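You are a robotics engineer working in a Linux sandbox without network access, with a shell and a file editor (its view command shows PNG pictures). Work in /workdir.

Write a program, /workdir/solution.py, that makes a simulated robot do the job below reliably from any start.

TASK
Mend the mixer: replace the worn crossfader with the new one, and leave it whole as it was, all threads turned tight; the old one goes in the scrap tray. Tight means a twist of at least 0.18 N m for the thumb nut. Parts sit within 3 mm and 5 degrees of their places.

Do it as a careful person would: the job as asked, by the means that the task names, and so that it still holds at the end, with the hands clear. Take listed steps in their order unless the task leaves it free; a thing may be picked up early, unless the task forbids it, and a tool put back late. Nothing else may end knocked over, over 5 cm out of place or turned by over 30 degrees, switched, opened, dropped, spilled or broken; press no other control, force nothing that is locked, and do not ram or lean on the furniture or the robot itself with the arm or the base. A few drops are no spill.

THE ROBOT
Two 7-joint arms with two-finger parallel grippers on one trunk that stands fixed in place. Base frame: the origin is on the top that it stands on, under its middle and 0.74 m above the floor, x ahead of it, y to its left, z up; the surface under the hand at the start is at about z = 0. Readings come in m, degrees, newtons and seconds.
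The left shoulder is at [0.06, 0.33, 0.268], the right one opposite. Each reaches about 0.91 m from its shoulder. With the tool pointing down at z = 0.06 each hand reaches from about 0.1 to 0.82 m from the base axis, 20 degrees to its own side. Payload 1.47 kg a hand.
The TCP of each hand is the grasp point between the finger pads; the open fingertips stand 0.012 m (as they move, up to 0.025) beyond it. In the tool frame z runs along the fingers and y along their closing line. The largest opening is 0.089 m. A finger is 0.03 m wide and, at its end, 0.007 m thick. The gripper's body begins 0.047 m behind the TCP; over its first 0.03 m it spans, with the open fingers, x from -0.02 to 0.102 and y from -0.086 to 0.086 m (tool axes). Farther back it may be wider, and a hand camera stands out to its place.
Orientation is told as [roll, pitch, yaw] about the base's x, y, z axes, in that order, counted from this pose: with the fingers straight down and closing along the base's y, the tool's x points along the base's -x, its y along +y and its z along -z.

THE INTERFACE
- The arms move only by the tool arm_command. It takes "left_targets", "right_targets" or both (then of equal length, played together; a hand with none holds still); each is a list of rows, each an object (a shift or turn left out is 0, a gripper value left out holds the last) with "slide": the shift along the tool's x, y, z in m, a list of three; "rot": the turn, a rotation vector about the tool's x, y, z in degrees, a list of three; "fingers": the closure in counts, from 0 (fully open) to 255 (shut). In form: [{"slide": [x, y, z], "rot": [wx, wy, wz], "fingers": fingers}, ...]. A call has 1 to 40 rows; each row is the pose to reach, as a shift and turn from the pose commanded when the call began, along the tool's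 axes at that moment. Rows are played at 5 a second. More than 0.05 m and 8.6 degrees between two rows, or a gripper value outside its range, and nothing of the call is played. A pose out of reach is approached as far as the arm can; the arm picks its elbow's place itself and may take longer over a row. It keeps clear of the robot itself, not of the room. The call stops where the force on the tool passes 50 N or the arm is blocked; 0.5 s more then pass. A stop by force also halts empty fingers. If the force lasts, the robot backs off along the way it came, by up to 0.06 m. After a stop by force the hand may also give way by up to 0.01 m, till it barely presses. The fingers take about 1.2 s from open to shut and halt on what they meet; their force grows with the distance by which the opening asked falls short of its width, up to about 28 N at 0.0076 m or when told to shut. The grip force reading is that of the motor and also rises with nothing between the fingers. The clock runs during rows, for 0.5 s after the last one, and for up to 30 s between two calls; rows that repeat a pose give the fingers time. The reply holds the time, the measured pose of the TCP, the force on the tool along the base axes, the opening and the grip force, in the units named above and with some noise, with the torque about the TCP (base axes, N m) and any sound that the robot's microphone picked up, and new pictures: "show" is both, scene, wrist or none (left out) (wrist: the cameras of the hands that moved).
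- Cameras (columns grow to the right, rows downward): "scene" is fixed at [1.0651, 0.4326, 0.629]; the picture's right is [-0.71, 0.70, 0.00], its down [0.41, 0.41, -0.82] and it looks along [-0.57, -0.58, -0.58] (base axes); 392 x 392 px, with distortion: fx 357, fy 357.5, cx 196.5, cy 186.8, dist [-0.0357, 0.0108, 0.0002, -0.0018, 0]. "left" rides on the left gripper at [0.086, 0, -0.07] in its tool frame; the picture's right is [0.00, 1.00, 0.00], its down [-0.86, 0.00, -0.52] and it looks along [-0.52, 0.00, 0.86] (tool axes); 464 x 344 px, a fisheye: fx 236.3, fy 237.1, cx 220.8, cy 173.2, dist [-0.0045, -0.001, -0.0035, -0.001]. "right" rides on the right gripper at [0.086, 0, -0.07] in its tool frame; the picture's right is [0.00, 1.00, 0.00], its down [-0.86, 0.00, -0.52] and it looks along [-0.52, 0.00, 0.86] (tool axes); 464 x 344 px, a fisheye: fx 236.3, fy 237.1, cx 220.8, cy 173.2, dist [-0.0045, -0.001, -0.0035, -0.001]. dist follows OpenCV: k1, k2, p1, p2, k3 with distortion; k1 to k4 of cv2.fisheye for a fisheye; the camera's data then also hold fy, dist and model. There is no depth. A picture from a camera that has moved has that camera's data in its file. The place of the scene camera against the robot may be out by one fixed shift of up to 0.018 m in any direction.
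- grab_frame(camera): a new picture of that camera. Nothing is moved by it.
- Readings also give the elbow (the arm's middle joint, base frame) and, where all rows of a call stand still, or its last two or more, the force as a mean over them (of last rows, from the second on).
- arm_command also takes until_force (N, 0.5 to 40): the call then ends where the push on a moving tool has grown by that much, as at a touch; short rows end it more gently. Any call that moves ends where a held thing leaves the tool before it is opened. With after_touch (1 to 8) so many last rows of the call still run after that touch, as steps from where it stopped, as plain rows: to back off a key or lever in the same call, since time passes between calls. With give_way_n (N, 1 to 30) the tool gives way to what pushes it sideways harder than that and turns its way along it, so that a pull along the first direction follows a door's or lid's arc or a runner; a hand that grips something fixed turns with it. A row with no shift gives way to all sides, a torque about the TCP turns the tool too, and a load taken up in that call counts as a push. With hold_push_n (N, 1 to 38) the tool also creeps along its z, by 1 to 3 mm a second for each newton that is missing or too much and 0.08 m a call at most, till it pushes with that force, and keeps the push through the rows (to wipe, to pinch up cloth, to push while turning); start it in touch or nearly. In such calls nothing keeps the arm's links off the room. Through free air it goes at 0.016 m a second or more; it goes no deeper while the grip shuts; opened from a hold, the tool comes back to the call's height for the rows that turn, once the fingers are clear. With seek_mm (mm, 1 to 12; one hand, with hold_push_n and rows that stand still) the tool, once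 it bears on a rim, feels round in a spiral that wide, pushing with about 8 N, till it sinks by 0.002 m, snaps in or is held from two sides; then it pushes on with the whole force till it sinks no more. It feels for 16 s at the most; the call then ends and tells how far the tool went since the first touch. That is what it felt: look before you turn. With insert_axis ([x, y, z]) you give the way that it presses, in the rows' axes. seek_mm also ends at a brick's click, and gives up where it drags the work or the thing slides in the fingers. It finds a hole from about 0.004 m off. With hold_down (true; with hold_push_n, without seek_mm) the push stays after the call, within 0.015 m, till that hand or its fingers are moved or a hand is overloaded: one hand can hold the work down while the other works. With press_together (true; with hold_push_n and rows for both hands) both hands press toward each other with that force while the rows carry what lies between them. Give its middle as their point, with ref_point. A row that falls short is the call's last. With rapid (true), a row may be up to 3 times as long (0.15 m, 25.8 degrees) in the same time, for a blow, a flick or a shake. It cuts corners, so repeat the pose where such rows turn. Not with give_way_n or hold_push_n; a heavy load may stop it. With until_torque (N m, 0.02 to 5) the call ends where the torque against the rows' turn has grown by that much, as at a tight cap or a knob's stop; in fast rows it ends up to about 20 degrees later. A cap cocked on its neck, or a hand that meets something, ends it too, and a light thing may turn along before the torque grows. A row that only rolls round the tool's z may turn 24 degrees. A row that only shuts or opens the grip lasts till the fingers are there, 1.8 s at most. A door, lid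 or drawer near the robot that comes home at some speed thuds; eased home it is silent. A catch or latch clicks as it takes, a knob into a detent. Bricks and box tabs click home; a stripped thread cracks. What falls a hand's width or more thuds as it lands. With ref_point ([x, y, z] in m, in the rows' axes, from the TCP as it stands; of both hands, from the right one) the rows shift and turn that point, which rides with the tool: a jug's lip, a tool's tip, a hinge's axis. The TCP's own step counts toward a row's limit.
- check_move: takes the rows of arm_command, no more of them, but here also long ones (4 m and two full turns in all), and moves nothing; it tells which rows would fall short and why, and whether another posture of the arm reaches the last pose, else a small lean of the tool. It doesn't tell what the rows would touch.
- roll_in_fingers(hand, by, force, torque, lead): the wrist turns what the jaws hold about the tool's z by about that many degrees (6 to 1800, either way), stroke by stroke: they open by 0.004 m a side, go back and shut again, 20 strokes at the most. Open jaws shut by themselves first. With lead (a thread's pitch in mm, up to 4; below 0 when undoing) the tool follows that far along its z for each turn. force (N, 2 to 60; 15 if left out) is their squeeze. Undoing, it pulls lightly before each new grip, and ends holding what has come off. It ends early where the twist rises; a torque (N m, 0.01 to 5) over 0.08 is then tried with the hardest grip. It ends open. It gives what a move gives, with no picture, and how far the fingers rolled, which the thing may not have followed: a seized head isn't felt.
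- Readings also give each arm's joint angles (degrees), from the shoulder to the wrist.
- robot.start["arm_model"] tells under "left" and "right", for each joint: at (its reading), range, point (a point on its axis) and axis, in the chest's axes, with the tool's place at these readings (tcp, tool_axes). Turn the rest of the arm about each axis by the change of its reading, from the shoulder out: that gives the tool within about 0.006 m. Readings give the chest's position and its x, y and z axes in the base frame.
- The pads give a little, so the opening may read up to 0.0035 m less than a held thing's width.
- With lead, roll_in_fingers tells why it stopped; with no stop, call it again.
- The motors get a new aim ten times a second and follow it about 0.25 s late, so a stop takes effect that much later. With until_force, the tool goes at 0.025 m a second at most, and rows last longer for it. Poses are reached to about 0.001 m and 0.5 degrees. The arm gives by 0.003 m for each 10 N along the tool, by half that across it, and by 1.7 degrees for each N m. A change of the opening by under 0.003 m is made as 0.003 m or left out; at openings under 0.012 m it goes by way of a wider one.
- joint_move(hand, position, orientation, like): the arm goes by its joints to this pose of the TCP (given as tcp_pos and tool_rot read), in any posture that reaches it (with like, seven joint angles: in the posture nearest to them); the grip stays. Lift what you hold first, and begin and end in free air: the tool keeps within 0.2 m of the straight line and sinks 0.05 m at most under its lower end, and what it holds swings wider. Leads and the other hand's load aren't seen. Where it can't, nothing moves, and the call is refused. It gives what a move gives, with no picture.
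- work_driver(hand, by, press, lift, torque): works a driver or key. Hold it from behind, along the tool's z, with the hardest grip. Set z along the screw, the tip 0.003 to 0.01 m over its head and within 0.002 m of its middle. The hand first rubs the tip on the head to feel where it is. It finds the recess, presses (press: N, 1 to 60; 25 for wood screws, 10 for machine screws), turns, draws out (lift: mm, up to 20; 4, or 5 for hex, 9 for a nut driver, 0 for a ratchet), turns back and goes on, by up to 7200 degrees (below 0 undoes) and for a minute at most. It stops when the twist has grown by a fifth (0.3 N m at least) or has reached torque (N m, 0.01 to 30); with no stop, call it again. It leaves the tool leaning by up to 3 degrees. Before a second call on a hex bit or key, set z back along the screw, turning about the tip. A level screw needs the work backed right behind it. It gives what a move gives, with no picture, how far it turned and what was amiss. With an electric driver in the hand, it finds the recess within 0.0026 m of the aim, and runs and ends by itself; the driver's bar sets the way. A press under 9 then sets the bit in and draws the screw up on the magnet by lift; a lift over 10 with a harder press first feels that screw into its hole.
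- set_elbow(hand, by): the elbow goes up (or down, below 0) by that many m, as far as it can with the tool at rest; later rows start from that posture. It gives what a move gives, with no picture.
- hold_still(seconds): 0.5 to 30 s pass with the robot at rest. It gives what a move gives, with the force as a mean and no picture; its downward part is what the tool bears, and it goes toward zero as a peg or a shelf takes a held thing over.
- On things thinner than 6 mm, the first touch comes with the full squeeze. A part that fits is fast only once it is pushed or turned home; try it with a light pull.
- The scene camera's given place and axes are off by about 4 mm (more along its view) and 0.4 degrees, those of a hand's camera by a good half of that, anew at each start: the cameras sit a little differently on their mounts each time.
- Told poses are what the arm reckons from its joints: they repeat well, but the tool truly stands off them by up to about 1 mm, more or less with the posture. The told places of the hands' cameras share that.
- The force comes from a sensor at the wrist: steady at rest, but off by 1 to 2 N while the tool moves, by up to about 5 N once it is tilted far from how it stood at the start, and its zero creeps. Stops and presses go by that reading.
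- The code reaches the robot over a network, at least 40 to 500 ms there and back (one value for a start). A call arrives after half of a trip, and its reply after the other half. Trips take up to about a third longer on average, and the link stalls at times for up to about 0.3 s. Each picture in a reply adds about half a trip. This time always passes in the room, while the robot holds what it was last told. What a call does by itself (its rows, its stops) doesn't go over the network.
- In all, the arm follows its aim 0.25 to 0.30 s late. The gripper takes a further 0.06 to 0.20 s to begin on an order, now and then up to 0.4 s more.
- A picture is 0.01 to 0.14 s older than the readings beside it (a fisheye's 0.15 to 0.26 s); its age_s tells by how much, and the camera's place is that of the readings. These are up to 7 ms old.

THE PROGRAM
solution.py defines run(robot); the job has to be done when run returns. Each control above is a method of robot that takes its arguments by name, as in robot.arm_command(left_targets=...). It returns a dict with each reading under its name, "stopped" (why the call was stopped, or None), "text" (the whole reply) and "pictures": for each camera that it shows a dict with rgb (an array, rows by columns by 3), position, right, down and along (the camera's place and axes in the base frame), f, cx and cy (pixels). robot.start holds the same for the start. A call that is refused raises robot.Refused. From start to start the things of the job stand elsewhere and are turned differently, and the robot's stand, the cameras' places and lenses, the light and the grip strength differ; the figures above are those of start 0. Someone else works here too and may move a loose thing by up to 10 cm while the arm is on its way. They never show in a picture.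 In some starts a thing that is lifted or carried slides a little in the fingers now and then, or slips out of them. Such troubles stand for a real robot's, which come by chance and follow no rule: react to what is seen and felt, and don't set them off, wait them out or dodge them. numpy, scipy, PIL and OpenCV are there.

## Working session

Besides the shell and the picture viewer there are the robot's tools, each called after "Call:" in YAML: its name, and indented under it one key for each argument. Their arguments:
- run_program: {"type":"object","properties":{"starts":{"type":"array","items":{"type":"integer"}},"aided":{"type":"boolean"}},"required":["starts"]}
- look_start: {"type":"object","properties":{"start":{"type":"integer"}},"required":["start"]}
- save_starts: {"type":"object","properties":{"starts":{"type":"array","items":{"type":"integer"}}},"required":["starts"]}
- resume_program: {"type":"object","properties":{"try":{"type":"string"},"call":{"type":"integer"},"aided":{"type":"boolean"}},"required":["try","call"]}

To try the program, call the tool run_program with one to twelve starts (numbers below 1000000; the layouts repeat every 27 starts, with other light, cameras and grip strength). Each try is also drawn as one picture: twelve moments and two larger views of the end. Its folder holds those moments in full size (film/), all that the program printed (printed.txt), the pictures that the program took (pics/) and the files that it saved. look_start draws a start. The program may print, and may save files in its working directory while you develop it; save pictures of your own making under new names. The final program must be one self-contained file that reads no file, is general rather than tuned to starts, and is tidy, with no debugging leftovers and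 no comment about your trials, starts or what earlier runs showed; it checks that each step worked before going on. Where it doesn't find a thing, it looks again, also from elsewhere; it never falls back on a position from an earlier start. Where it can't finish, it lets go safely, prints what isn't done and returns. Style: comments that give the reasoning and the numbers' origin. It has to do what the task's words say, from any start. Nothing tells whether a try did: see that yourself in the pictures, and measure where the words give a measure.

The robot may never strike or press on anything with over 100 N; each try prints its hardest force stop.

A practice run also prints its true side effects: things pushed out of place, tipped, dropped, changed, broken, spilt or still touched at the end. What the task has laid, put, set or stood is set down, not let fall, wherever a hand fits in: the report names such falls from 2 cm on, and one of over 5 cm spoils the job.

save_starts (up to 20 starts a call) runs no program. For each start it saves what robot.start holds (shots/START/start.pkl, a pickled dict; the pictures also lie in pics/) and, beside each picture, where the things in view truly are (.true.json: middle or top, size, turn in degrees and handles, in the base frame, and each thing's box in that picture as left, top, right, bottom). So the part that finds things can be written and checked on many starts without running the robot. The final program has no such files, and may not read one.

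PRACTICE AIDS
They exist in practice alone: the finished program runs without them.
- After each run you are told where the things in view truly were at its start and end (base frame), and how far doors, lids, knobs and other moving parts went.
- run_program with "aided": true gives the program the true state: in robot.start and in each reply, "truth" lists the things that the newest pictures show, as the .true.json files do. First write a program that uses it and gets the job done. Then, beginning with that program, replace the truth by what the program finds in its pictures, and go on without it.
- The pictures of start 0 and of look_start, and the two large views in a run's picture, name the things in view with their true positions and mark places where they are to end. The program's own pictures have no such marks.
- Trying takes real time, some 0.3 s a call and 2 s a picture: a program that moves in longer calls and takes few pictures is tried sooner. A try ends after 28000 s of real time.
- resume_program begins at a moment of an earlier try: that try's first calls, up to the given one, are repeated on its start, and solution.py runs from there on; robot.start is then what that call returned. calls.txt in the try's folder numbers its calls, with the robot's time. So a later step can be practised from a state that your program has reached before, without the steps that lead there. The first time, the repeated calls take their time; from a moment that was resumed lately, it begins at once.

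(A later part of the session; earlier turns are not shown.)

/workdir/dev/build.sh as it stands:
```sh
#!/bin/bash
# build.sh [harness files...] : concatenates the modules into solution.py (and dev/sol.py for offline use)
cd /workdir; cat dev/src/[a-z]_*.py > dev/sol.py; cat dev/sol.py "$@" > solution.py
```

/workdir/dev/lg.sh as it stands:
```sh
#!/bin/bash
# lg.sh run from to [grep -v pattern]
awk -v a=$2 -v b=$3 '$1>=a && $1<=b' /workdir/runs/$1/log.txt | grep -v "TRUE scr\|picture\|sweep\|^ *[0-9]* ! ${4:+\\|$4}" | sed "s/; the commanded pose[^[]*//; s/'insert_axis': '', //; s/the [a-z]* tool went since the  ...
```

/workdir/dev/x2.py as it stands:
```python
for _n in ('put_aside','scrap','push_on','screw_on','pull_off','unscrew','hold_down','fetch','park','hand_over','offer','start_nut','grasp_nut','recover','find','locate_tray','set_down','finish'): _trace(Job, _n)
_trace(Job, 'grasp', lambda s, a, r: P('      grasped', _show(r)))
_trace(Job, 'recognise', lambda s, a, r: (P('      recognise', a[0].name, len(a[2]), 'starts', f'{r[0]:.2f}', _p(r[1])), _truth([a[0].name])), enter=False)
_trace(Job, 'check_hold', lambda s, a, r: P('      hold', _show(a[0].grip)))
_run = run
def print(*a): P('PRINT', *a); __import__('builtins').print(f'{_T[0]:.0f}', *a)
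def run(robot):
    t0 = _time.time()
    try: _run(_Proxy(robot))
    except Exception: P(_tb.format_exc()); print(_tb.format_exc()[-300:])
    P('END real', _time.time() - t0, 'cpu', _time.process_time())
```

View /workdir/v/a.png

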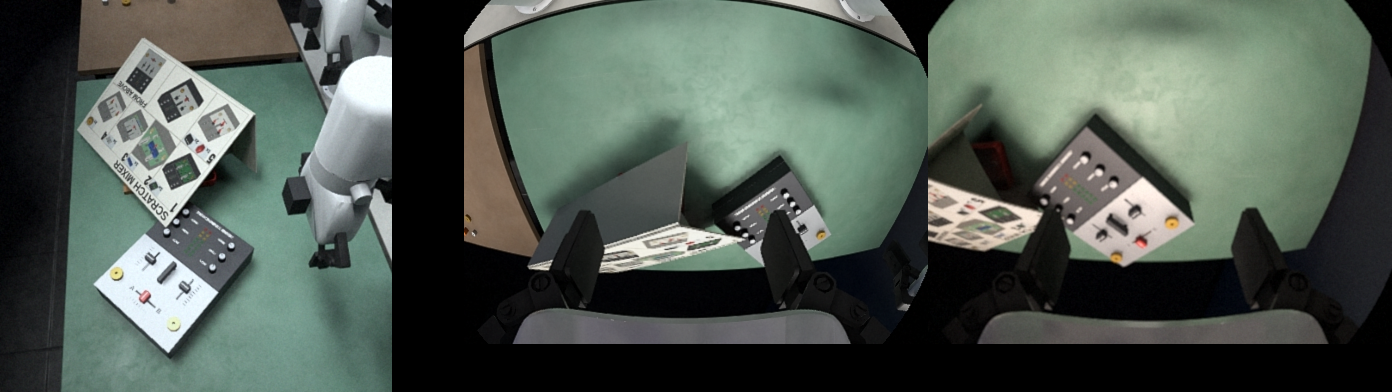

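```bash
cd /workdir; dev/build.sh dev/harness.py dev/x2.py
```

```text
(no output)
```

Call:
run_program:
  starts: [88,96,106,91,100,101,105,85,83,97,103,44]
  aided: true

```text
start 88: the program ran to its end; ended at 1604 s after 855 calls; force stops 0; side effects: none; picture: runs/029_start88/film.png
truly, at the start (base frame, m): scratch mixer middle [0.63, 0.02, 0.045], turned 131.0 degrees; fader plate middle [0.677, 0.06, 0.085], turned 131.0 degrees; new crossfader middle [0.62, -0.251, 0.009], turned 1.0 degrees; thumb nut middle [0.749, 0.022, 0.082], turned 131.0 degrees; thumb nut middle [0.65, 0.137, 0.082], turned 131.0 degrees; channel fader cap middle [0.679, 0.002, 0.086], turned 131.0 degrees; channel fader cap middle [0.619, 0.072, 0.086], turned 131.0 degrees; crossfader cap middle [0.698, 0.078, 0.086], turned 131.0 degrees; scrap top [0.55, -0.41, 0.004], turned 90.0 degrees; leaflet middle [0.293, -0.045, 0.133], turned 83.0 degrees
truly, at the end (base frame, m): scratch mixer middle [0.628, 0.021, 0.045], turned 132.0 degrees; fader plate middle [0.674, 0.062, 0.085], turned 131.0 degrees; new crossfader middle [0.695, 0.081, 0.063], turned 132.0 degrees; thumb nut middle [0.747, 0.025, 0.082], turned 138.0 degrees; thumb nut middle [0.646, 0.139, 0.082], turned 63.0 degrees; channel fader cap middle [0.678, 0.004, 0.086], turned 131.0 degrees; channel fader cap middle [0.617, 0.073, 0.086], turned 132.0 degrees; crossfader cap middle [0.695, 0.081, 0.086], turned 132.0 degrees; worn crossfader middle [0.546, -0.41, 0.013], turned -89.0 degrees; scrap top [0.55, -0.41, 0.004], turned 90.0 degrees; scrap tray middle [0.55, -0.41, 0.015], turned 90.0 degrees; packing block middle [0.7, -0.39, 0.007], turned 90.0 degrees
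500 Trying again: the thumb nut slipped from the fingers
743 Trying again: the fader plate does not come to rest where it should
749 Trying again: the fader plate does not come to rest where it should
754 Trying again: the fader plate does not come to rest where it should
760 Trying again: the fader plate does not come to rest where it should
766 Trying again: the fader plate does not come to rest where it should
1595 The crossfader is replaced.

start 96: the program ran to its end; ended at 1285 s after 530 calls; force stops 0; side effects: none; picture: runs/029_start96/film.png
truly, at the start (base frame, m): scratch mixer middle [0.598, 0.094, 0.045], turned 73.0 degrees; fader plate middle [0.657, 0.076, 0.085], turned 73.0 degrees; new crossfader middle [0.797, -0.139, 0.009], turned -12.0 degrees; thumb nut middle [0.664, -0.005, 0.082], turned 73.0 degrees; thumb nut middle [0.708, 0.14, 0.082], turned 73.0 degrees; channel fader cap middle [0.61, 0.043, 0.086], turned 73.0 degrees; channel fader cap middle [0.637, 0.131, 0.086], turned 73.0 degrees; crossfader cap middle [0.684, 0.068, 0.086], turned 73.0 degrees; scrap top [0.55, -0.21, 0.004], turned 90.0 degrees; leaflet middle [0.297, 0.121, 0.133], turned 94.0 degrees; scrap tray middle [0.55, -0.21, 0.015], turned 90.0 degrees; packing block middle [0.7, -0.19, 0.007], turned 90.0 degrees
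truly, at the end (base frame, m): scratch mixer middle [0.598, 0.095, 0.045], turned 73.0 degrees; fader plate middle [0.657, 0.077, 0.085], turned 73.0 degrees; new crossfader middle [0.684, 0.068, 0.063], turned 73.0 degrees; thumb nut middle [0.664, -0.005, 0.082], turned 78.0 degrees; thumb nut middle [0.708, 0.141, 0.082], turned -119.0 degrees; channel fader cap middle [0.609, 0.043, 0.086], turned 73.0 degrees; channel fader cap middle [0.636, 0.131, 0.086], turned 73.0 degrees; crossfader cap middle [0.684, 0.069, 0.086], turned 73.0 degrees; worn crossfader middle [0.535, -0.21, 0.013], turned 88.0 degrees; scrap top [0.55, -0.21, 0.004], turned 90.0 degrees
801 Trying again: the fingers did not close on the fader plate
1279 The crossfader is replaced.

start 106: the program ran to its end; ended at 197 s after 106 calls; force stops 0; side effects: none; picture: runs/029_start106/film.png
truly, at the start (base frame, m): scratch mixer middle [0.231, -0.105, 0.045], turned -97.0 degrees; fader plate middle [0.169, -0.098, 0.085], turned -97.0 degrees; new crossfader middle [0.123, 0.211, 0.009], turned 34.0 degrees; thumb nut middle [0.149, -0.018, 0.082], turned -97.0 degrees; thumb nut middle [0.13, -0.169, 0.082], turned -97.0 degrees; channel fader cap middle [0.211, -0.056, 0.086], turned -97.0 degrees; channel fader cap middle [0.199, -0.148, 0.086], turned -97.0 degrees; crossfader cap middle [0.141, -0.094, 0.086], turned -97.0 degrees; worn crossfader middle [0.141, -0.094, 0.063], turned -97.0 degrees; scrap top [0.25, 0.11, 0.004], turned -90.0 degrees; leaflet middle [0.515, -0.169, 0.133], turned -91.0 degrees
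truly, at the end (base frame, m): scratch mixer middle [0.231, -0.105, 0.045], turned -97.0 degrees; fader plate middle [0.169, -0.098, 0.085], turned -97.0 degrees; new crossfader middle [0.123, 0.211, 0.009], turned 34.0 degrees; thumb nut middle [0.149, -0.018, 0.082], turned -97.0 degrees; thumb nut middle [0.13, -0.169, 0.082], turned -97.0 degrees; channel fader cap middle [0.211, -0.056, 0.086], turned -97.0 degrees; channel fader cap middle [0.199, -0.148, 0.086], turned -97.0 degrees; crossfader cap middle [0.29, -0.29, 0.009], turned -97.0 degrees; worn crossfader middle [0.141, -0.094, 0.063], turned -97.0 degrees; scrap top [0.25, 0.11, 0.004], turned -90.0 degrees; leaflet middle [0.515, -0.169, 0.133], turned -91.0 degrees
170 Trying again: the right hand did not get where it was sent
175 Trying again: the right hand did not get where it was sent
179 Trying again: the right hand did not get where it was sent
182 Trying again: the right hand did not get where it was sent
186 Trying again: the right hand did not get where it was sent
190 Trying again: the right hand did not get where it was sent
193 Stopped: the right hand did not get where it was sent. Not done: take off a channel fader cap; take off a channel fader cap; take off a thumb nut; take off a thumb nut; take off the plate; put the worn crossfader in the tray; fit the new crossfader; put the plate back; tighten a thumb nut; tighten a thumb nut; put a channel fader cap back; put a channel fader cap back; put a crossfader cap back

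start 91: the program ran to its end; ended at 1574 s after 664 calls; force stops 0; side effects: none; picture: runs/029_start91/film.png
truly, at the start (base frame, m): scratch mixer middle [0.63, -0.087, 0.045], turned 75.0 degrees; fader plate middle [0.69, -0.104, 0.085], turned 75.0 degrees; new crossfader middle [0.78, -0.324, 0.009], turned -116.0 degrees; thumb nut middle [0.698, -0.185, 0.082], turned 75.0 degrees; thumb nut middle [0.739, -0.039, 0.082], turned 75.0 degrees; channel fader cap middle [0.643, -0.138, 0.086], turned 75.0 degrees; channel fader cap middle [0.667, -0.05, 0.086], turned 75.0 degrees; crossfader cap middle [0.717, -0.111, 0.086], turned 75.0 degrees; scrap top [0.55, -0.31, 0.004], turned 90.0 degrees; leaflet middle [0.3, -0.024, 0.133], turned 93.0 degrees; scrap tray middle [0.55, -0.31, 0.015], turned 90.0 degrees; packing block middle [0.7, -0.29, 0.007], turned 90.0 degrees
truly, at the end (base frame, m): scratch mixer middle [0.629, -0.088, 0.045], turned 74.0 degrees; fader plate middle [0.689, -0.105, 0.085], turned 74.0 degrees; new crossfader middle [0.716, -0.113, 0.063], turned 74.0 degrees; thumb nut middle [0.697, -0.187, 0.082], turned 141.0 degrees; thumb nut middle [0.739, -0.04, 0.082], turned 137.0 degrees; channel fader cap middle [0.642, -0.14, 0.086], turned 74.0 degrees; channel fader cap middle [0.667, -0.051, 0.086], turned 74.0 degrees; crossfader cap middle [0.716, -0.113, 0.086], turned 74.0 degrees; worn crossfader middle [0.55, -0.307, 0.028], turned 88.0 degrees; scrap top [0.55, -0.31, 0.004], turned 90.0 degrees; scrap tray middle [0.55, -0.31, 0.015], turned 90.0 degrees
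372 Trying again: the thumb nut slipped from the fingers
382 Trying again: the thumb nut is on its seat, and may be fast there
998 Trying again: the thumb nut slipped from the fingers
1568 The crossfader is replaced.

start 100: the program ran to its end; ended at 1403 s after 602 calls; force stops 0; side effects: none; picture: runs/029_start100/film.png
truly, at the start (base frame, m): scratch mixer middle [0.617, -0.022, 0.045], turned 134.0 degrees; fader plate middle [0.661, 0.021, 0.085], turned 134.0 degrees; new crossfader middle [0.715, -0.401, 0.009], turned -16.0 degrees; thumb nut middle [0.736, -0.013, 0.082], turned 134.0 degrees; thumb nut middle [0.63, 0.096, 0.082], turned 134.0 degrees; channel fader cap middle [0.668, -0.037, 0.086], turned 134.0 degrees; channel fader cap middle [0.604, 0.029, 0.086], turned 134.0 degrees; crossfader cap middle [0.681, 0.04, 0.086], turned 134.0 degrees; scrap top [0.55, -0.31, 0.004], turned 90.0 degrees; leaflet middle [0.284, -0.006, 0.133], turned 88.0 degrees; scrap tray middle [0.55, -0.31, 0.015], turned 90.0 degrees
truly, at the end (base frame, m): scratch mixer middle [0.616, -0.023, 0.045], turned 134.0 degrees; fader plate middle [0.661, 0.02, 0.085], turned 134.0 degrees; new crossfader middle [0.681, 0.04, 0.063], turned 134.0 degrees; thumb nut middle [0.735, -0.014, 0.082], turned -99.0 degrees; thumb nut middle [0.63, 0.096, 0.082], turned 99.0 degrees; channel fader cap middle [0.667, -0.038, 0.086], turned 134.0 degrees; channel fader cap middle [0.603, 0.028, 0.086], turned 134.0 degrees; crossfader cap middle [0.681, 0.04, 0.086], turned 134.0 degrees; worn crossfader middle [0.543, -0.315, 0.013], turned -93.0 degrees; scrap top [0.55, -0.31, 0.004], turned 90.0 degrees; scrap tray middle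 [0.55, -0.31, 0.015], turned 90.0 degrees
1398 The crossfader is replaced.

start 101: the program ran to its end; ended at 1108 s after 492 calls; force stops 0; side effects: none; picture: runs/029_start101/film.png
truly, at the start (base frame, m): scratch mixer middle [0.638, 0.173, 0.045], turned 38.0 degrees; fader plate middle [0.676, 0.124, 0.085], turned 38.0 degrees; new crossfader middle [0.59, -0.047, 0.009], turned 175.0 degrees; thumb nut middle [0.635, 0.054, 0.082], turned 38.0 degrees; thumb nut middle [0.755, 0.147, 0.082], turned 38.0 degrees; channel fader cap middle [0.618, 0.124, 0.086], turned 38.0 degrees; channel fader cap middle [0.69, 0.181, 0.086], turned 38.0 degrees; crossfader cap middle [0.694, 0.102, 0.086], turned 38.0 degrees; scrap top [0.55, -0.21, 0.004], turned 90.0 degrees; leaflet middle [0.283, 0.01, 0.133], turned 89.0 degrees; scrap tray middle [0.55, -0.21, 0.015], turned 90.0 degrees
truly, at the end (base frame, m): scratch mixer middle [0.638, 0.173, 0.045], turned 38.0 degrees; fader plate middle [0.676, 0.124, 0.085], turned 38.0 degrees; new crossfader middle [0.693, 0.102, 0.063], turned -142.0 degrees; thumb nut middle [0.634, 0.054, 0.082], turned 41.0 degrees; thumb nut middle [0.754, 0.147, 0.082], turned 131.0 degrees; channel fader cap middle [0.617, 0.124, 0.086], turned 38.0 degrees; channel fader cap middle [0.69, 0.181, 0.086], turned 38.0 degrees; crossfader cap middle [0.693, 0.102, 0.086], turned 38.0 degrees; worn crossfader middle [0.538, -0.211, 0.013], turned -88.0 degrees; scrap top [0.55, -0.21, 0.004], turned 90.0 degrees
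1104 The crossfader is replaced.

start 105: the program ran to its end; ended at 91 s after 95 calls; force stops 0; side effects: none; picture: runs/029_start105/film.png
truly, at the start (base frame, m): scratch mixer middle [0.649, 0.151, 0.045], turned 37.0 degrees; fader plate middle [0.686, 0.101, 0.085], turned 37.0 degrees; new crossfader middle [0.687, -0.096, 0.009], turned 106.0 degrees; thumb nut middle [0.643, 0.032, 0.082], turned 37.0 degrees; thumb nut middle [0.765, 0.122, 0.082], turned 37.0 degrees; channel fader cap middle [0.628, 0.103, 0.086], turned 37.0 degrees; channel fader cap middle [0.701, 0.157, 0.086], turned 37.0 degrees; crossfader cap middle [0.703, 0.079, 0.086], turned 37.0 degrees; scrap top [0.536, -0.124, 0.004], turned 2.0 degrees; leaflet middle [0.297, 0.014, 0.133], turned 84.0 degrees; scrap tray middle [0.536, -0.124, 0.015], turned 2.0 degrees; packing block middle [0.7, -0.19, 0.007], turned 90.0 degrees
truly, at the end (base frame, m): scratch mixer middle [0.649, 0.151, 0.045], turned 37.0 degrees; fader plate middle [0.686, 0.101, 0.085], turned 37.0 degrees; new crossfader middle [0.687, -0.096, 0.009], turned 106.0 degrees; thumb nut middle [0.643, 0.032, 0.082], turned 37.0 degrees; thumb nut middle [0.765, 0.122, 0.082], turned 37.0 degrees; channel fader cap middle [0.628, 0.103, 0.086], turned 37.0 degrees; channel fader cap middle [0.701, 0.157, 0.086], turned 37.0 degrees; crossfader cap middle [0.703, 0.079, 0.086], turned 37.0 degrees; scrap top [0.536, -0.124, 0.004], turned 2.0 degrees
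22 Trying again: row 1 steps farther than a row can; nothing moved
29 Trying again: row 1 steps farther than a row can; nothing moved
36 Trying again: row 1 steps farther than a row can; nothing moved
43 Trying again: row 1 steps farther than a row can; nothing moved
50 Trying again: row 1 steps farther than a row can; nothing moved
56 Trying again: row 1 steps farther than a row can; nothing moved
63 Stopped: row 1 steps farther than a row can; nothing moved. Not done: take off a crossfader cap; take off a channel fader cap; take off a channel fader cap; take off a thumb nut; take off a thumb nut; take off the plate; put the worn crossfader in the tray; fit the new crossfader; put the plate back; tighten a thumb nut; tighten a thumb nut; put a channel fader cap back; put a channel fader cap back; put a crossfader cap back

start 85: the program ran to its end; ended at 1456 s after 624 calls; force stops 0; side effects: none; picture: runs/029_start85/film.png
truly, at the start (base frame, m): scratch mixer middle [0.658, 0.056, 0.045], turned 119.0 degrees; fader plate middle [0.712, 0.085, 0.085], turned 119.0 degrees; new crossfader middle [0.558, -0.146, 0.009], turned 18.0 degrees; thumb nut middle [0.775, 0.033, 0.082], turned 119.0 degrees; thumb nut middle [0.702, 0.167, 0.082], turned 119.0 degrees; channel fader cap middle [0.702, 0.028, 0.086], turned 119.0 degrees; channel fader cap middle [0.658, 0.109, 0.086], turned 119.0 degrees; crossfader cap middle [0.737, 0.099, 0.086], turned 119.0 degrees; scrap top [0.55, -0.31, 0.004], turned 90.0 degrees; leaflet middle [0.288, -0.024, 0.133], turned 83.0 degrees; scrap tray middle [0.55, -0.31, 0.015], turned 90.0 degrees; packing block middle [0.7, -0.29, 0.007], turned 90.0 degrees
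truly, at the end (base frame, m): scratch mixer middle [0.655, 0.057, 0.045], turned 120.0 degrees; fader plate middle [0.709, 0.088, 0.085], turned 120.0 degrees; new crossfader middle [0.734, 0.101, 0.063], turned 120.0 degrees; thumb nut middle [0.773, 0.036, 0.082], turned -159.0 degrees; thumb nut middle [0.698, 0.168, 0.082], turned 94.0 degrees; channel fader cap middle [0.701, 0.03, 0.086], turned -60.0 degrees; channel fader cap middle [0.655, 0.11, 0.086], turned 120.0 degrees; crossfader cap middle [0.734, 0.101, 0.086], turned 120.0 degrees; worn crossfader middle [0.54, -0.317, 0.013], turned -89.0 degrees; scrap top [0.55, -0.31, 0.004], turned 90.0 degrees; scrap tray middle [0.55, -0.31, 0.015], turned 90.0 degrees
1450 The crossfader is replaced.

start 83: the program ran to its end; ended at 105 s after 79 calls; force stops 0; side effects: none; picture: runs/029_start83/film.png
truly, at the start (base frame, m): scratch mixer middle [0.574, 0.269, 0.045], turned 59.0 degrees; fader plate middle [0.627, 0.237, 0.085], turned 59.0 degrees; new crossfader middle [0.745, -0.188, 0.009], turned -63.0 degrees; thumb nut middle [0.614, 0.157, 0.082], turned 59.0 degrees; thumb nut middle [0.692, 0.287, 0.082], turned 59.0 degrees; channel fader cap middle [0.573, 0.216, 0.086], turned 59.0 degrees; channel fader cap middle [0.62, 0.295, 0.086], turned 59.0 degrees; crossfader cap middle [0.652, 0.223, 0.086], turned 59.0 degrees; scrap top [0.565, -0.05, 0.004], turned 70.0 degrees; leaflet middle [0.284, 0.155, 0.133], turned 89.0 degrees; scrap tray middle [0.565, -0.05, 0.015], turned 70.0 degrees; packing block middle [0.7, -0.09, 0.007], turned 90.0 degrees
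truly, at the end (base frame, m): scratch mixer middle [0.574, 0.269, 0.045], turned 59.0 degrees; fader plate middle [0.627, 0.237, 0.085], turned 59.0 degrees; new crossfader middle [0.745, -0.188, 0.009], turned -63.0 degrees; thumb nut middle [0.614, 0.157, 0.082], turned 59.0 degrees; thumb nut middle [0.692, 0.287, 0.082], turned 59.0 degrees; channel fader cap middle [0.573, 0.216, 0.086], turned 59.0 degrees; channel fader cap middle [0.62, 0.295, 0.086], turned 59.0 degrees; crossfader cap middle [0.652, 0.223, 0.086], turned 59.0 degrees; scrap top [0.565, -0.05, 0.004], turned 70.0 degrees
12 Trying again: row 1 steps farther than a row can; nothing moved
20 Trying again: the left hand did not get where it was sent
27 Trying again: the left hand did not get where it was sent
35 Trying again: the left hand did not get where it was sent
43 Trying again: the left hand did not get where it was sent
50 Trying again: the left hand did not get where it was sent
58 Stopped: the left hand did not get where it was sent. Not done: take off a crossfader cap; take off a channel fader cap; take off a channel fader cap; take off a thumb nut; take off a thumb nut; take off the plate; put the worn crossfader in the tray; fit the new crossfader; put the plate back; tighten a thumb nut; tighten a thumb nut; put a channel fader cap back; put a channel fader cap back; put a crossfader cap back
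60 Trying again: the left hand cannot draw back
83 Trying again: the right hand cannot draw back

start 97: the program ran to its end; ended at 947 s after 465 calls; force stops 0; side effects: none; picture: runs/029_start97/film.png
truly, at the start (base frame, m): scratch mixer middle [0.576, 0.169, 0.045], turned 38.0 degrees; fader plate middle [0.614, 0.121, 0.085], turned 38.0 degrees; new crossfader middle [0.712, -0.086, 0.009], turned -17.0 degrees; thumb nut middle [0.573, 0.05, 0.082], turned 38.0 degrees; thumb nut middle [0.692, 0.144, 0.082], turned 38.0 degrees; channel fader cap middle [0.556, 0.12, 0.086], turned 38.0 degrees; channel fader cap middle [0.628, 0.178, 0.086], turned 38.0 degrees; crossfader cap middle [0.632, 0.099, 0.086], turned 38.0 degrees; scrap top [0.55, -0.21, 0.004], turned 90.0 degrees; leaflet middle [0.261, 0.05, 0.133], turned 88.0 degrees; scrap tray middle [0.55, -0.21, 0.015], turned 90.0 degrees
truly, at the end (base frame, m): scratch mixer middle [0.576, 0.171, 0.045], turned 39.0 degrees; fader plate middle [0.614, 0.123, 0.085], turned 39.0 degrees; new crossfader middle [0.632, 0.101, 0.063], turned 39.0 degrees; thumb nut middle [0.574, 0.051, 0.082], turned 19.0 degrees; thumb nut middle [0.692, 0.146, 0.082], turned 46.0 degrees; channel fader cap middle [0.556, 0.122, 0.086], turned 39.0 degrees; channel fader cap middle [0.628, 0.179, 0.086], turned 39.0 degrees; crossfader cap middle [0.632, 0.1, 0.086], turned 39.0 degrees; worn crossfader middle [0.537, -0.21, 0.013], turned -88.0 degrees; scrap top [0.55, -0.21, 0.004], turned 90.0 degrees
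941 The crossfader is replaced.

start 103: the program ran to its end; ended at 1247 s after 546 calls; force stops 0; side effects: none; picture: runs/029_start103/film.png
truly, at the start (base frame, m): scratch mixer middle [0.585, 0.052, 0.045], turned 73.0 degrees; fader plate middle [0.644, 0.034, 0.085], turned 73.0 degrees; new crossfader middle [0.778, -0.149, 0.009], turned -127.0 degrees; thumb nut middle [0.651, -0.047, 0.082], turned 73.0 degrees; thumb nut middle [0.696, 0.098, 0.082], turned 73.0 degrees; channel fader cap middle [0.596, 0.001, 0.086], turned 73.0 degrees; channel fader cap middle [0.624, 0.089, 0.086], turned 73.0 degrees; crossfader cap middle [0.671, 0.026, 0.086], turned 73.0 degrees; scrap top [0.55, -0.21, 0.004], turned 90.0 degrees; leaflet middle [0.281, -0.024, 0.133], turned 90.0 degrees; scrap tray middle [0.55, -0.21, 0.015], turned 90.0 degrees; packing block middle [0.7, -0.19, 0.007], turned 90.0 degrees
truly, at the end (base frame, m): scratch mixer middle [0.585, 0.054, 0.045], turned 73.0 degrees; fader plate middle [0.644, 0.038, 0.085], turned 73.0 degrees; new crossfader middle [0.671, 0.029, 0.063], turned 73.0 degrees; thumb nut middle [0.652, -0.045, 0.082], turned 83.0 degrees; thumb nut middle [0.695, 0.101, 0.082], turned 50.0 degrees; channel fader cap middle [0.597, 0.003, 0.086], turned 74.0 degrees; channel fader cap middle [0.623, 0.091, 0.086], turned 74.0 degrees; crossfader cap middle [0.671, 0.029, 0.086], turned 74.0 degrees; worn crossfader middle [0.545, -0.212, 0.013], turned 92.0 degrees; scrap top [0.55, -0.21, 0.004], turned 90.0 degrees
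488 Trying again: the thumb nut slipped from the fingers
498 Trying again: the thumb nut is on its seat, and may be fast there
1241 The crossfader is replaced.

start 44: the program ran to its end; ended at 1077 s after 448 calls; force stops 0; side effects: none; picture: runs/029_start44/film.png
truly, at the start (base frame, m): scratch mixer middle [0.616, 0.195, 0.045], turned 133.0 degrees; fader plate middle [0.661, 0.237, 0.085], turned 133.0 degrees; thumb nut middle [0.735, 0.201, 0.082], turned 133.0 degrees; thumb nut middle [0.632, 0.313, 0.082], turned 133.0 degrees; channel fader cap middle [0.666, 0.179, 0.086], turned 133.0 degrees; channel fader cap middle [0.604, 0.246, 0.086], turned 133.0 degrees; crossfader cap middle [0.682, 0.256, 0.086], turned 133.0 degrees; scrap top [0.55, -0.11, 0.004], turned 90.0 degrees; leaflet middle [0.63, -0.144, 0.115], turned -59.0 degrees; scrap tray middle [0.55, -0.11, 0.015], turned 90.0 degrees
truly, at the end (base frame, m): scratch mixer middle [0.614, 0.195, 0.045], turned 133.0 degrees; fader plate middle [0.541, 0.44, 0.013], turned -152.0 degrees; thumb nut middle [0.499, 0.57, 0.008], turned 43.0 degrees; channel fader cap middle [0.669, 0.481, 0.009], turned 133.0 degrees; channel fader cap middle [0.639, 0.541, 0.009], turned 133.0 degrees; worn crossfader middle [0.332, 0.084, 0.009], turned 148.0 degrees; scrap top [0.55, -0.109, 0.004], turned 90.0 degrees; leaflet middle [0.63, -0.145, 0.115], turned -59.0 degrees
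634 Trying again: the hands cannot meet with the worn crossfader
700 Trying again: the hands cannot meet with the worn crossfader
790 Trying again: the hands cannot meet with the worn crossfader
831 Trying again: the hands cannot meet with the worn crossfader
931 Trying again: the hands cannot meet with the worn crossfader
1007 Trying again: the hands cannot meet with the worn crossfader
1068 Stopped: the hands cannot meet with the worn crossfader. Not done: put the worn crossfader in the tray; fit the new crossfader; put the plate back; tighten a thumb nut; tighten a thumb nut; put a channel fader cap back; put a channel fader cap back; put a crossfader cap back
```

```bash
cd /workdir; W=170 dev/lg.sh 029_start105 0 24 "TRUE\|view " | head -22; echo ....; W=170 dev/lg.sh 029_start83 0 21 "TRUE\|view " | head -22; echo ...;  W=170 dev/lg.sh 029_start106 145 176 "TRUE\|view " | head -24; for s in 88 96 106 91 100 101 85 97 103 44; do echo $s $(grep -c J1= runs/029_start$s/log.txt) $(grep -c joint_move runs/029_start$s/log.txt) $(grep -c leant runs/029_start$s/log.txt); done
```

```text
 0 > survey
 2 #1 l 4r (479.9 190.4 380.8) (0 0 0) F(0.1 0.3 0.0) Tz -0.01 w88.9 j7 -149 J1=94 EL390 
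 2 #2 l 1r (479.7 190.5 380.3) (0 0 0) F(0.2 0.3 0.0) Tz -0.01 w88.9 j7 -148 J1=94 EL391 
 5 #3 l joint_move (480.4 191.1 380.0) (0 -0 0) F(0.0 0.1 0.1) Tz 0.00 w88.9 j7 -161 {'position': '', 'orientation': '', 'like': ''} 
 6 #4 r 4r (479.6 -330.7 380.3) (-0 0 0) F(-0.3 0.1 0.2) Tz 0.00 w88.9 j7 -147 J1=-86 EL-508 
 7 #5 r 1r (479.6 -330.4 380.2) (-0 0 0) F(-0.1 0.3 -0.2) Tz -0.01 w88.9 j7 -147 J1=-86 EL-508 
 10 #6 r joint_move (480.1 -329.9 380.4) (0 0 0) F(-0.3 0.1 0.1) Tz -0.01 w88.9 j7 -175 {'position': '', 'orientation': '', 'like': ''} 
 13 #7 l 10r (523.2 271.7 379.7) (-10 0 81) F(0.3 0.0 0.4) Tz -0.01 w88.9 j7 -91 
 16 #8 l 10r (566.0 352.2 379.5) (-3 21 161) F(0.8 0.0 0.6) Tz 0.00 w88.9 j7 -24 
 16 #9 l 1r (569.9 360.1 380.7) (0 22 170) F(0.7 0.2 0.9) Tz -0.01 w88.9 j7 -17 
 19 #11 r 5r (498.7 -336.0 380.5) (-2 -4 40) F(0.0 0.0 0.1) Tz 0.00 w88.9 j7 -176 J1=109 EL-551 
 20 #12 r set_elbow (498.7 -336.0 380.5) (-2 -4 40) F(0.0 -0.1 -0.2) Tz 0.00 w88.9 j7 -176 J1=109 EL-551 {'by': (0.13968477292994294)} 
 21 #13 r 2r (503.4 -337.5 379.3) (-4 -4 51) F(-0.5 -0.1 -0.2) Tz -0.01 w88.9 j7 -175 J1=141 EL-498 
 22 #14 r set_elbow (503.2 -338.3 379.7) (-4 -4 51) F(0.1 0.1 -0.2) Tz -0.01 w88.9 j7 -175 J1=141 EL-498 {'by': (0.2575778345845071)} 
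 22 REFUSED arm_command row 1 steps farther than a row can; nothing moved
 22 > recover
 22 PRINT Trying again: row 1 steps farther than a row can; nothing moved
 22 > survey
 23 #16 l 1r (570.0 359.8 379.7) (0 22 170) F(0.8 0.3 0.9) Tz -0.02 w88.9 j7 -18 
 24 #17 l 1r (570.0 359.8 379.7) (0 22 170) F(0.8 0.1 1.0) Tz -0.01 w88.9 j7 -18 
....
 0 > survey
 1 #1 l 3r (479.4 344.9 380.9) (0 0 0) F(-0.1 0.4 -0.2) Tz 0.01 w88.9 j7 -153 J1=87 EL490 
 2 #2 l 1r (479.6 344.8 380.3) (0 0 0) F(-0.1 0.1 -0.2) Tz 0.00 w88.9 j7 -153 J1=87 EL490 
 4 #3 l joint_move (480.2 344.9 379.3) (0 0 -0) F(0.1 0.2 0.2) Tz 0.01 w88.9 j7 -175 {'position': '', 'orientation': '', 'like': ''} 
 6 #4 r 3r (479.5 -330.0 381.1) (0 0 0) F(0.3 -0.1 -0.2) Tz 0.00 w88.9 j7 -160 J1=77 EL-445 
 6 #5 r 1r (479.4 -329.9 380.7) (0 0 0) F(0.1 -0.3 -0.1) Tz 0.00 w88.9 j7 -160 J1=77 EL-445 
 8 #6 r joint_move (480.5 -330.3 379.9) (-0 0 0) F(0.1 0.3 0.0) Tz 0.00 w88.9 j7 -175 {'position': '', 'orientation': '', 'like': ''} 
 11 #7 l 10r (503.4 348.5 379.5) (4 -4 -49) F(-0.1 0.2 -0.3) Tz 0.01 w88.9 j7 -175 J1=139 EL505 
 12 #8 l set_elbow (503.3 348.6 379.9) (4 -4 -49) F(0.1 0.1 -0.1) Tz 0.00 w88.9 j7 -175 J1=139 EL505 {'by': (0.2566880272590494)} 
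 12 REFUSED arm_command row 1 steps farther than a row can; nothing moved
 12 > recover
 12 PRINT Trying again: row 1 steps farther than a row can; nothing moved
 12 > survey
 13 #10 l 1r (503.3 348.6 379.9) (4 -4 -49) F(0.2 0.2 -0.2) Tz 0.00 w88.9 j7 -175 J1=139 EL505 
 14 #11 l 1r (503.3 348.6 379.9) (4 -4 -49) F(0.2 0.1 -0.1) Tz 0.00 w88.9 j7 -175 J1=139 EL505 
 15 #12 l joint_move (503.3 348.6 379.9) (4 -4 -49) F(0.0 0.2 -0.2) Tz 0.01 w88.9 j7 -175 J1=139 EL505 {'position': '', 'orientation': '', 'like': ''} 
 16 #13 r 1r (480.4 -330.1 380.1) (-0 0 0) F(0.1 0.0 0.1) Tz 0.00 w88.9 j7 -175 
 17 #14 r 1r (480.4 -330.1 380.1) (-0 0 0) F(0.2 0.2 0.2) Tz 0.00 w88.9 j7 -175 
 18 #15 r joint_move (480.4 -330.1 380.1) (-0 0 0) F(0.2 0.0 -0.1) Tz 0.00 w88.9 j7 -175 {'position': '', 'orientation': '', 'like': ''} 
 19 #16 l set_elbow (503.3 348.6 379.9) (4 -4 -49) F(0.1 0.2 -0.2) Tz 0.01 w88.9 j7 -175 J1=139 EL505 {'by': (0.2555869240951112)} 
 20 #17 l 7r (503.3 348.6 379.9) (4 -4 -49) F(0.1 0.1 -0.2) Tz 0.02 w88.9 j7 -175 J1=139 EL505 
 20 > recover
...
 148 #75 r 10r (-131.6 -244.3 232.8) (54 22 -69) F(-0.9 0.2 0.0) Tz -0.08 w0.0 j7 84 J1=144 
 150 #76 r 10r (-266.1 -422.9 376.5) (53 13 -59) F(-0.7 0.6 0.0) Tz -0.10 w0.0 j7 103 J1=165 
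 151 #77 r set_elbow (-265.9 -423.1 376.2) (53 13 -59) F(-0.7 0.3 -0.4) Tz -0.08 w0.0 j7 103 J1=165 {'by': (0.012417265095109542)} 
 154 #78 r 10r (-92.8 -475.3 407.0) (29 -31 -10) F(-0.7 0.3 0.0) Tz -0.06 w0.0 j7 17 J1=153 EL-416 
 155 #79 r set_elbow (-93.2 -475.4 406.9) (29 -31 -11) F(-0.9 0.3 -0.1) Tz -0.07 w0.0 j7 25 J1=164 {'by': (0.022574971188246536)} 
 157 #80 r 10r (140.9 -512.2 420.5) (-20 -16 78) F(-0.6 0.4 -0.3) Tz -0.04 w0.0 j7 -59 J1=166 EL-419 
 158 #81 r set_elbow (140.4 -512.2 420.5) (-20 -16 78) F(-0.9 0.4 -0.1) Tz -0.04 w0.0 j7 -52 J1=171 EL-395 {'by': (0.10667419349986391)} 
 161 #82 r 10r (374.7 -549.8 434.0) (-3 11 152) F(-0.5 -0.1 0.1) Tz 0.01 w0.0 j7 -73 J1=175 
 162 #83 r set_elbow (374.3 -549.8 433.9) (-3 11 152) F(-0.2 0.0 -0.2) Tz 0.02 w0.0 j7 -73 J1=175 {'by': (0.21916264473983063)} 
 165 #84 r 10r (500.9 -539.2 412.5) (6 10 -177) F(-0.3 0.1 0.3) Tz 0.01 w0.0 j7 -66 J1=176 
 166 #85 r set_elbow (501.2 -539.4 412.0) (6 10 -177) F(-0.4 0.2 0.1) Tz 0.01 w0.0 j7 -66 J1=176 {'by': (0.2567250226863893)} 
 167 #86 r 2r (480.1 -500.3 379.4) (0 0 -180) F(-0.3 0.2 0.0) Tz 0.01 w0.0 j7 -69 J1=175 
 168 #87 r set_elbow (479.7 -500.6 379.6) (-0 -0 -180) F(-0.4 0.0 0.3) Tz 0.01 w0.0 j7 -70 J1=175 {'by': (0.26820826566506495)} 
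 168 REFUSED joint_move it found no way there; nothing moved
 169 #89 r set_elbow (479.7 -500.6 379.5) (-0 -0 -180) F(-0.2 0.1 0.3) Tz 0.00 w0.0 j7 -70 J1=175 {'by': (0.2681673981244003)} 
 170 #90 r 10r (470.4 -487.8 379.4) (0 -0 -177) F(-0.5 -0.1 -0.1) Tz 0.01 w0.0 j7 -74 J1=174 
 170 > recover
 170 PRINT Trying again: the right hand did not get where it was sent
 170 > put_aside channel fader cap
 170 > pull_off channel fader cap
 170 > locate_mixer right (210.8 -56.7 106.1) yaw 82.8 up (0.00 0.00 -1.00)
 173 #91 r set_elbow (470.6 -487.7 379.4) (0 -0 -177) F(-0.1 -0.1 0.1) Tz 0.00 w0.0 j7 -75 J1=175 {'by': (0.2752682808096457)} 
 175 #92 r 10r (447.8 -462.8 509.2) (-1 1 -174) F(-0.2 0.2 -0.4) Tz 0.00 w0.0 j7 -67 J1=176 
 175 > recover
88 0 1 0
96 3 2 0
106 39 5 0
91 2 1 0
100 2 1 0
101 2 2 0
85 2 3 0
97 0 2 0
103 0 2 0
44 0 1 0
```

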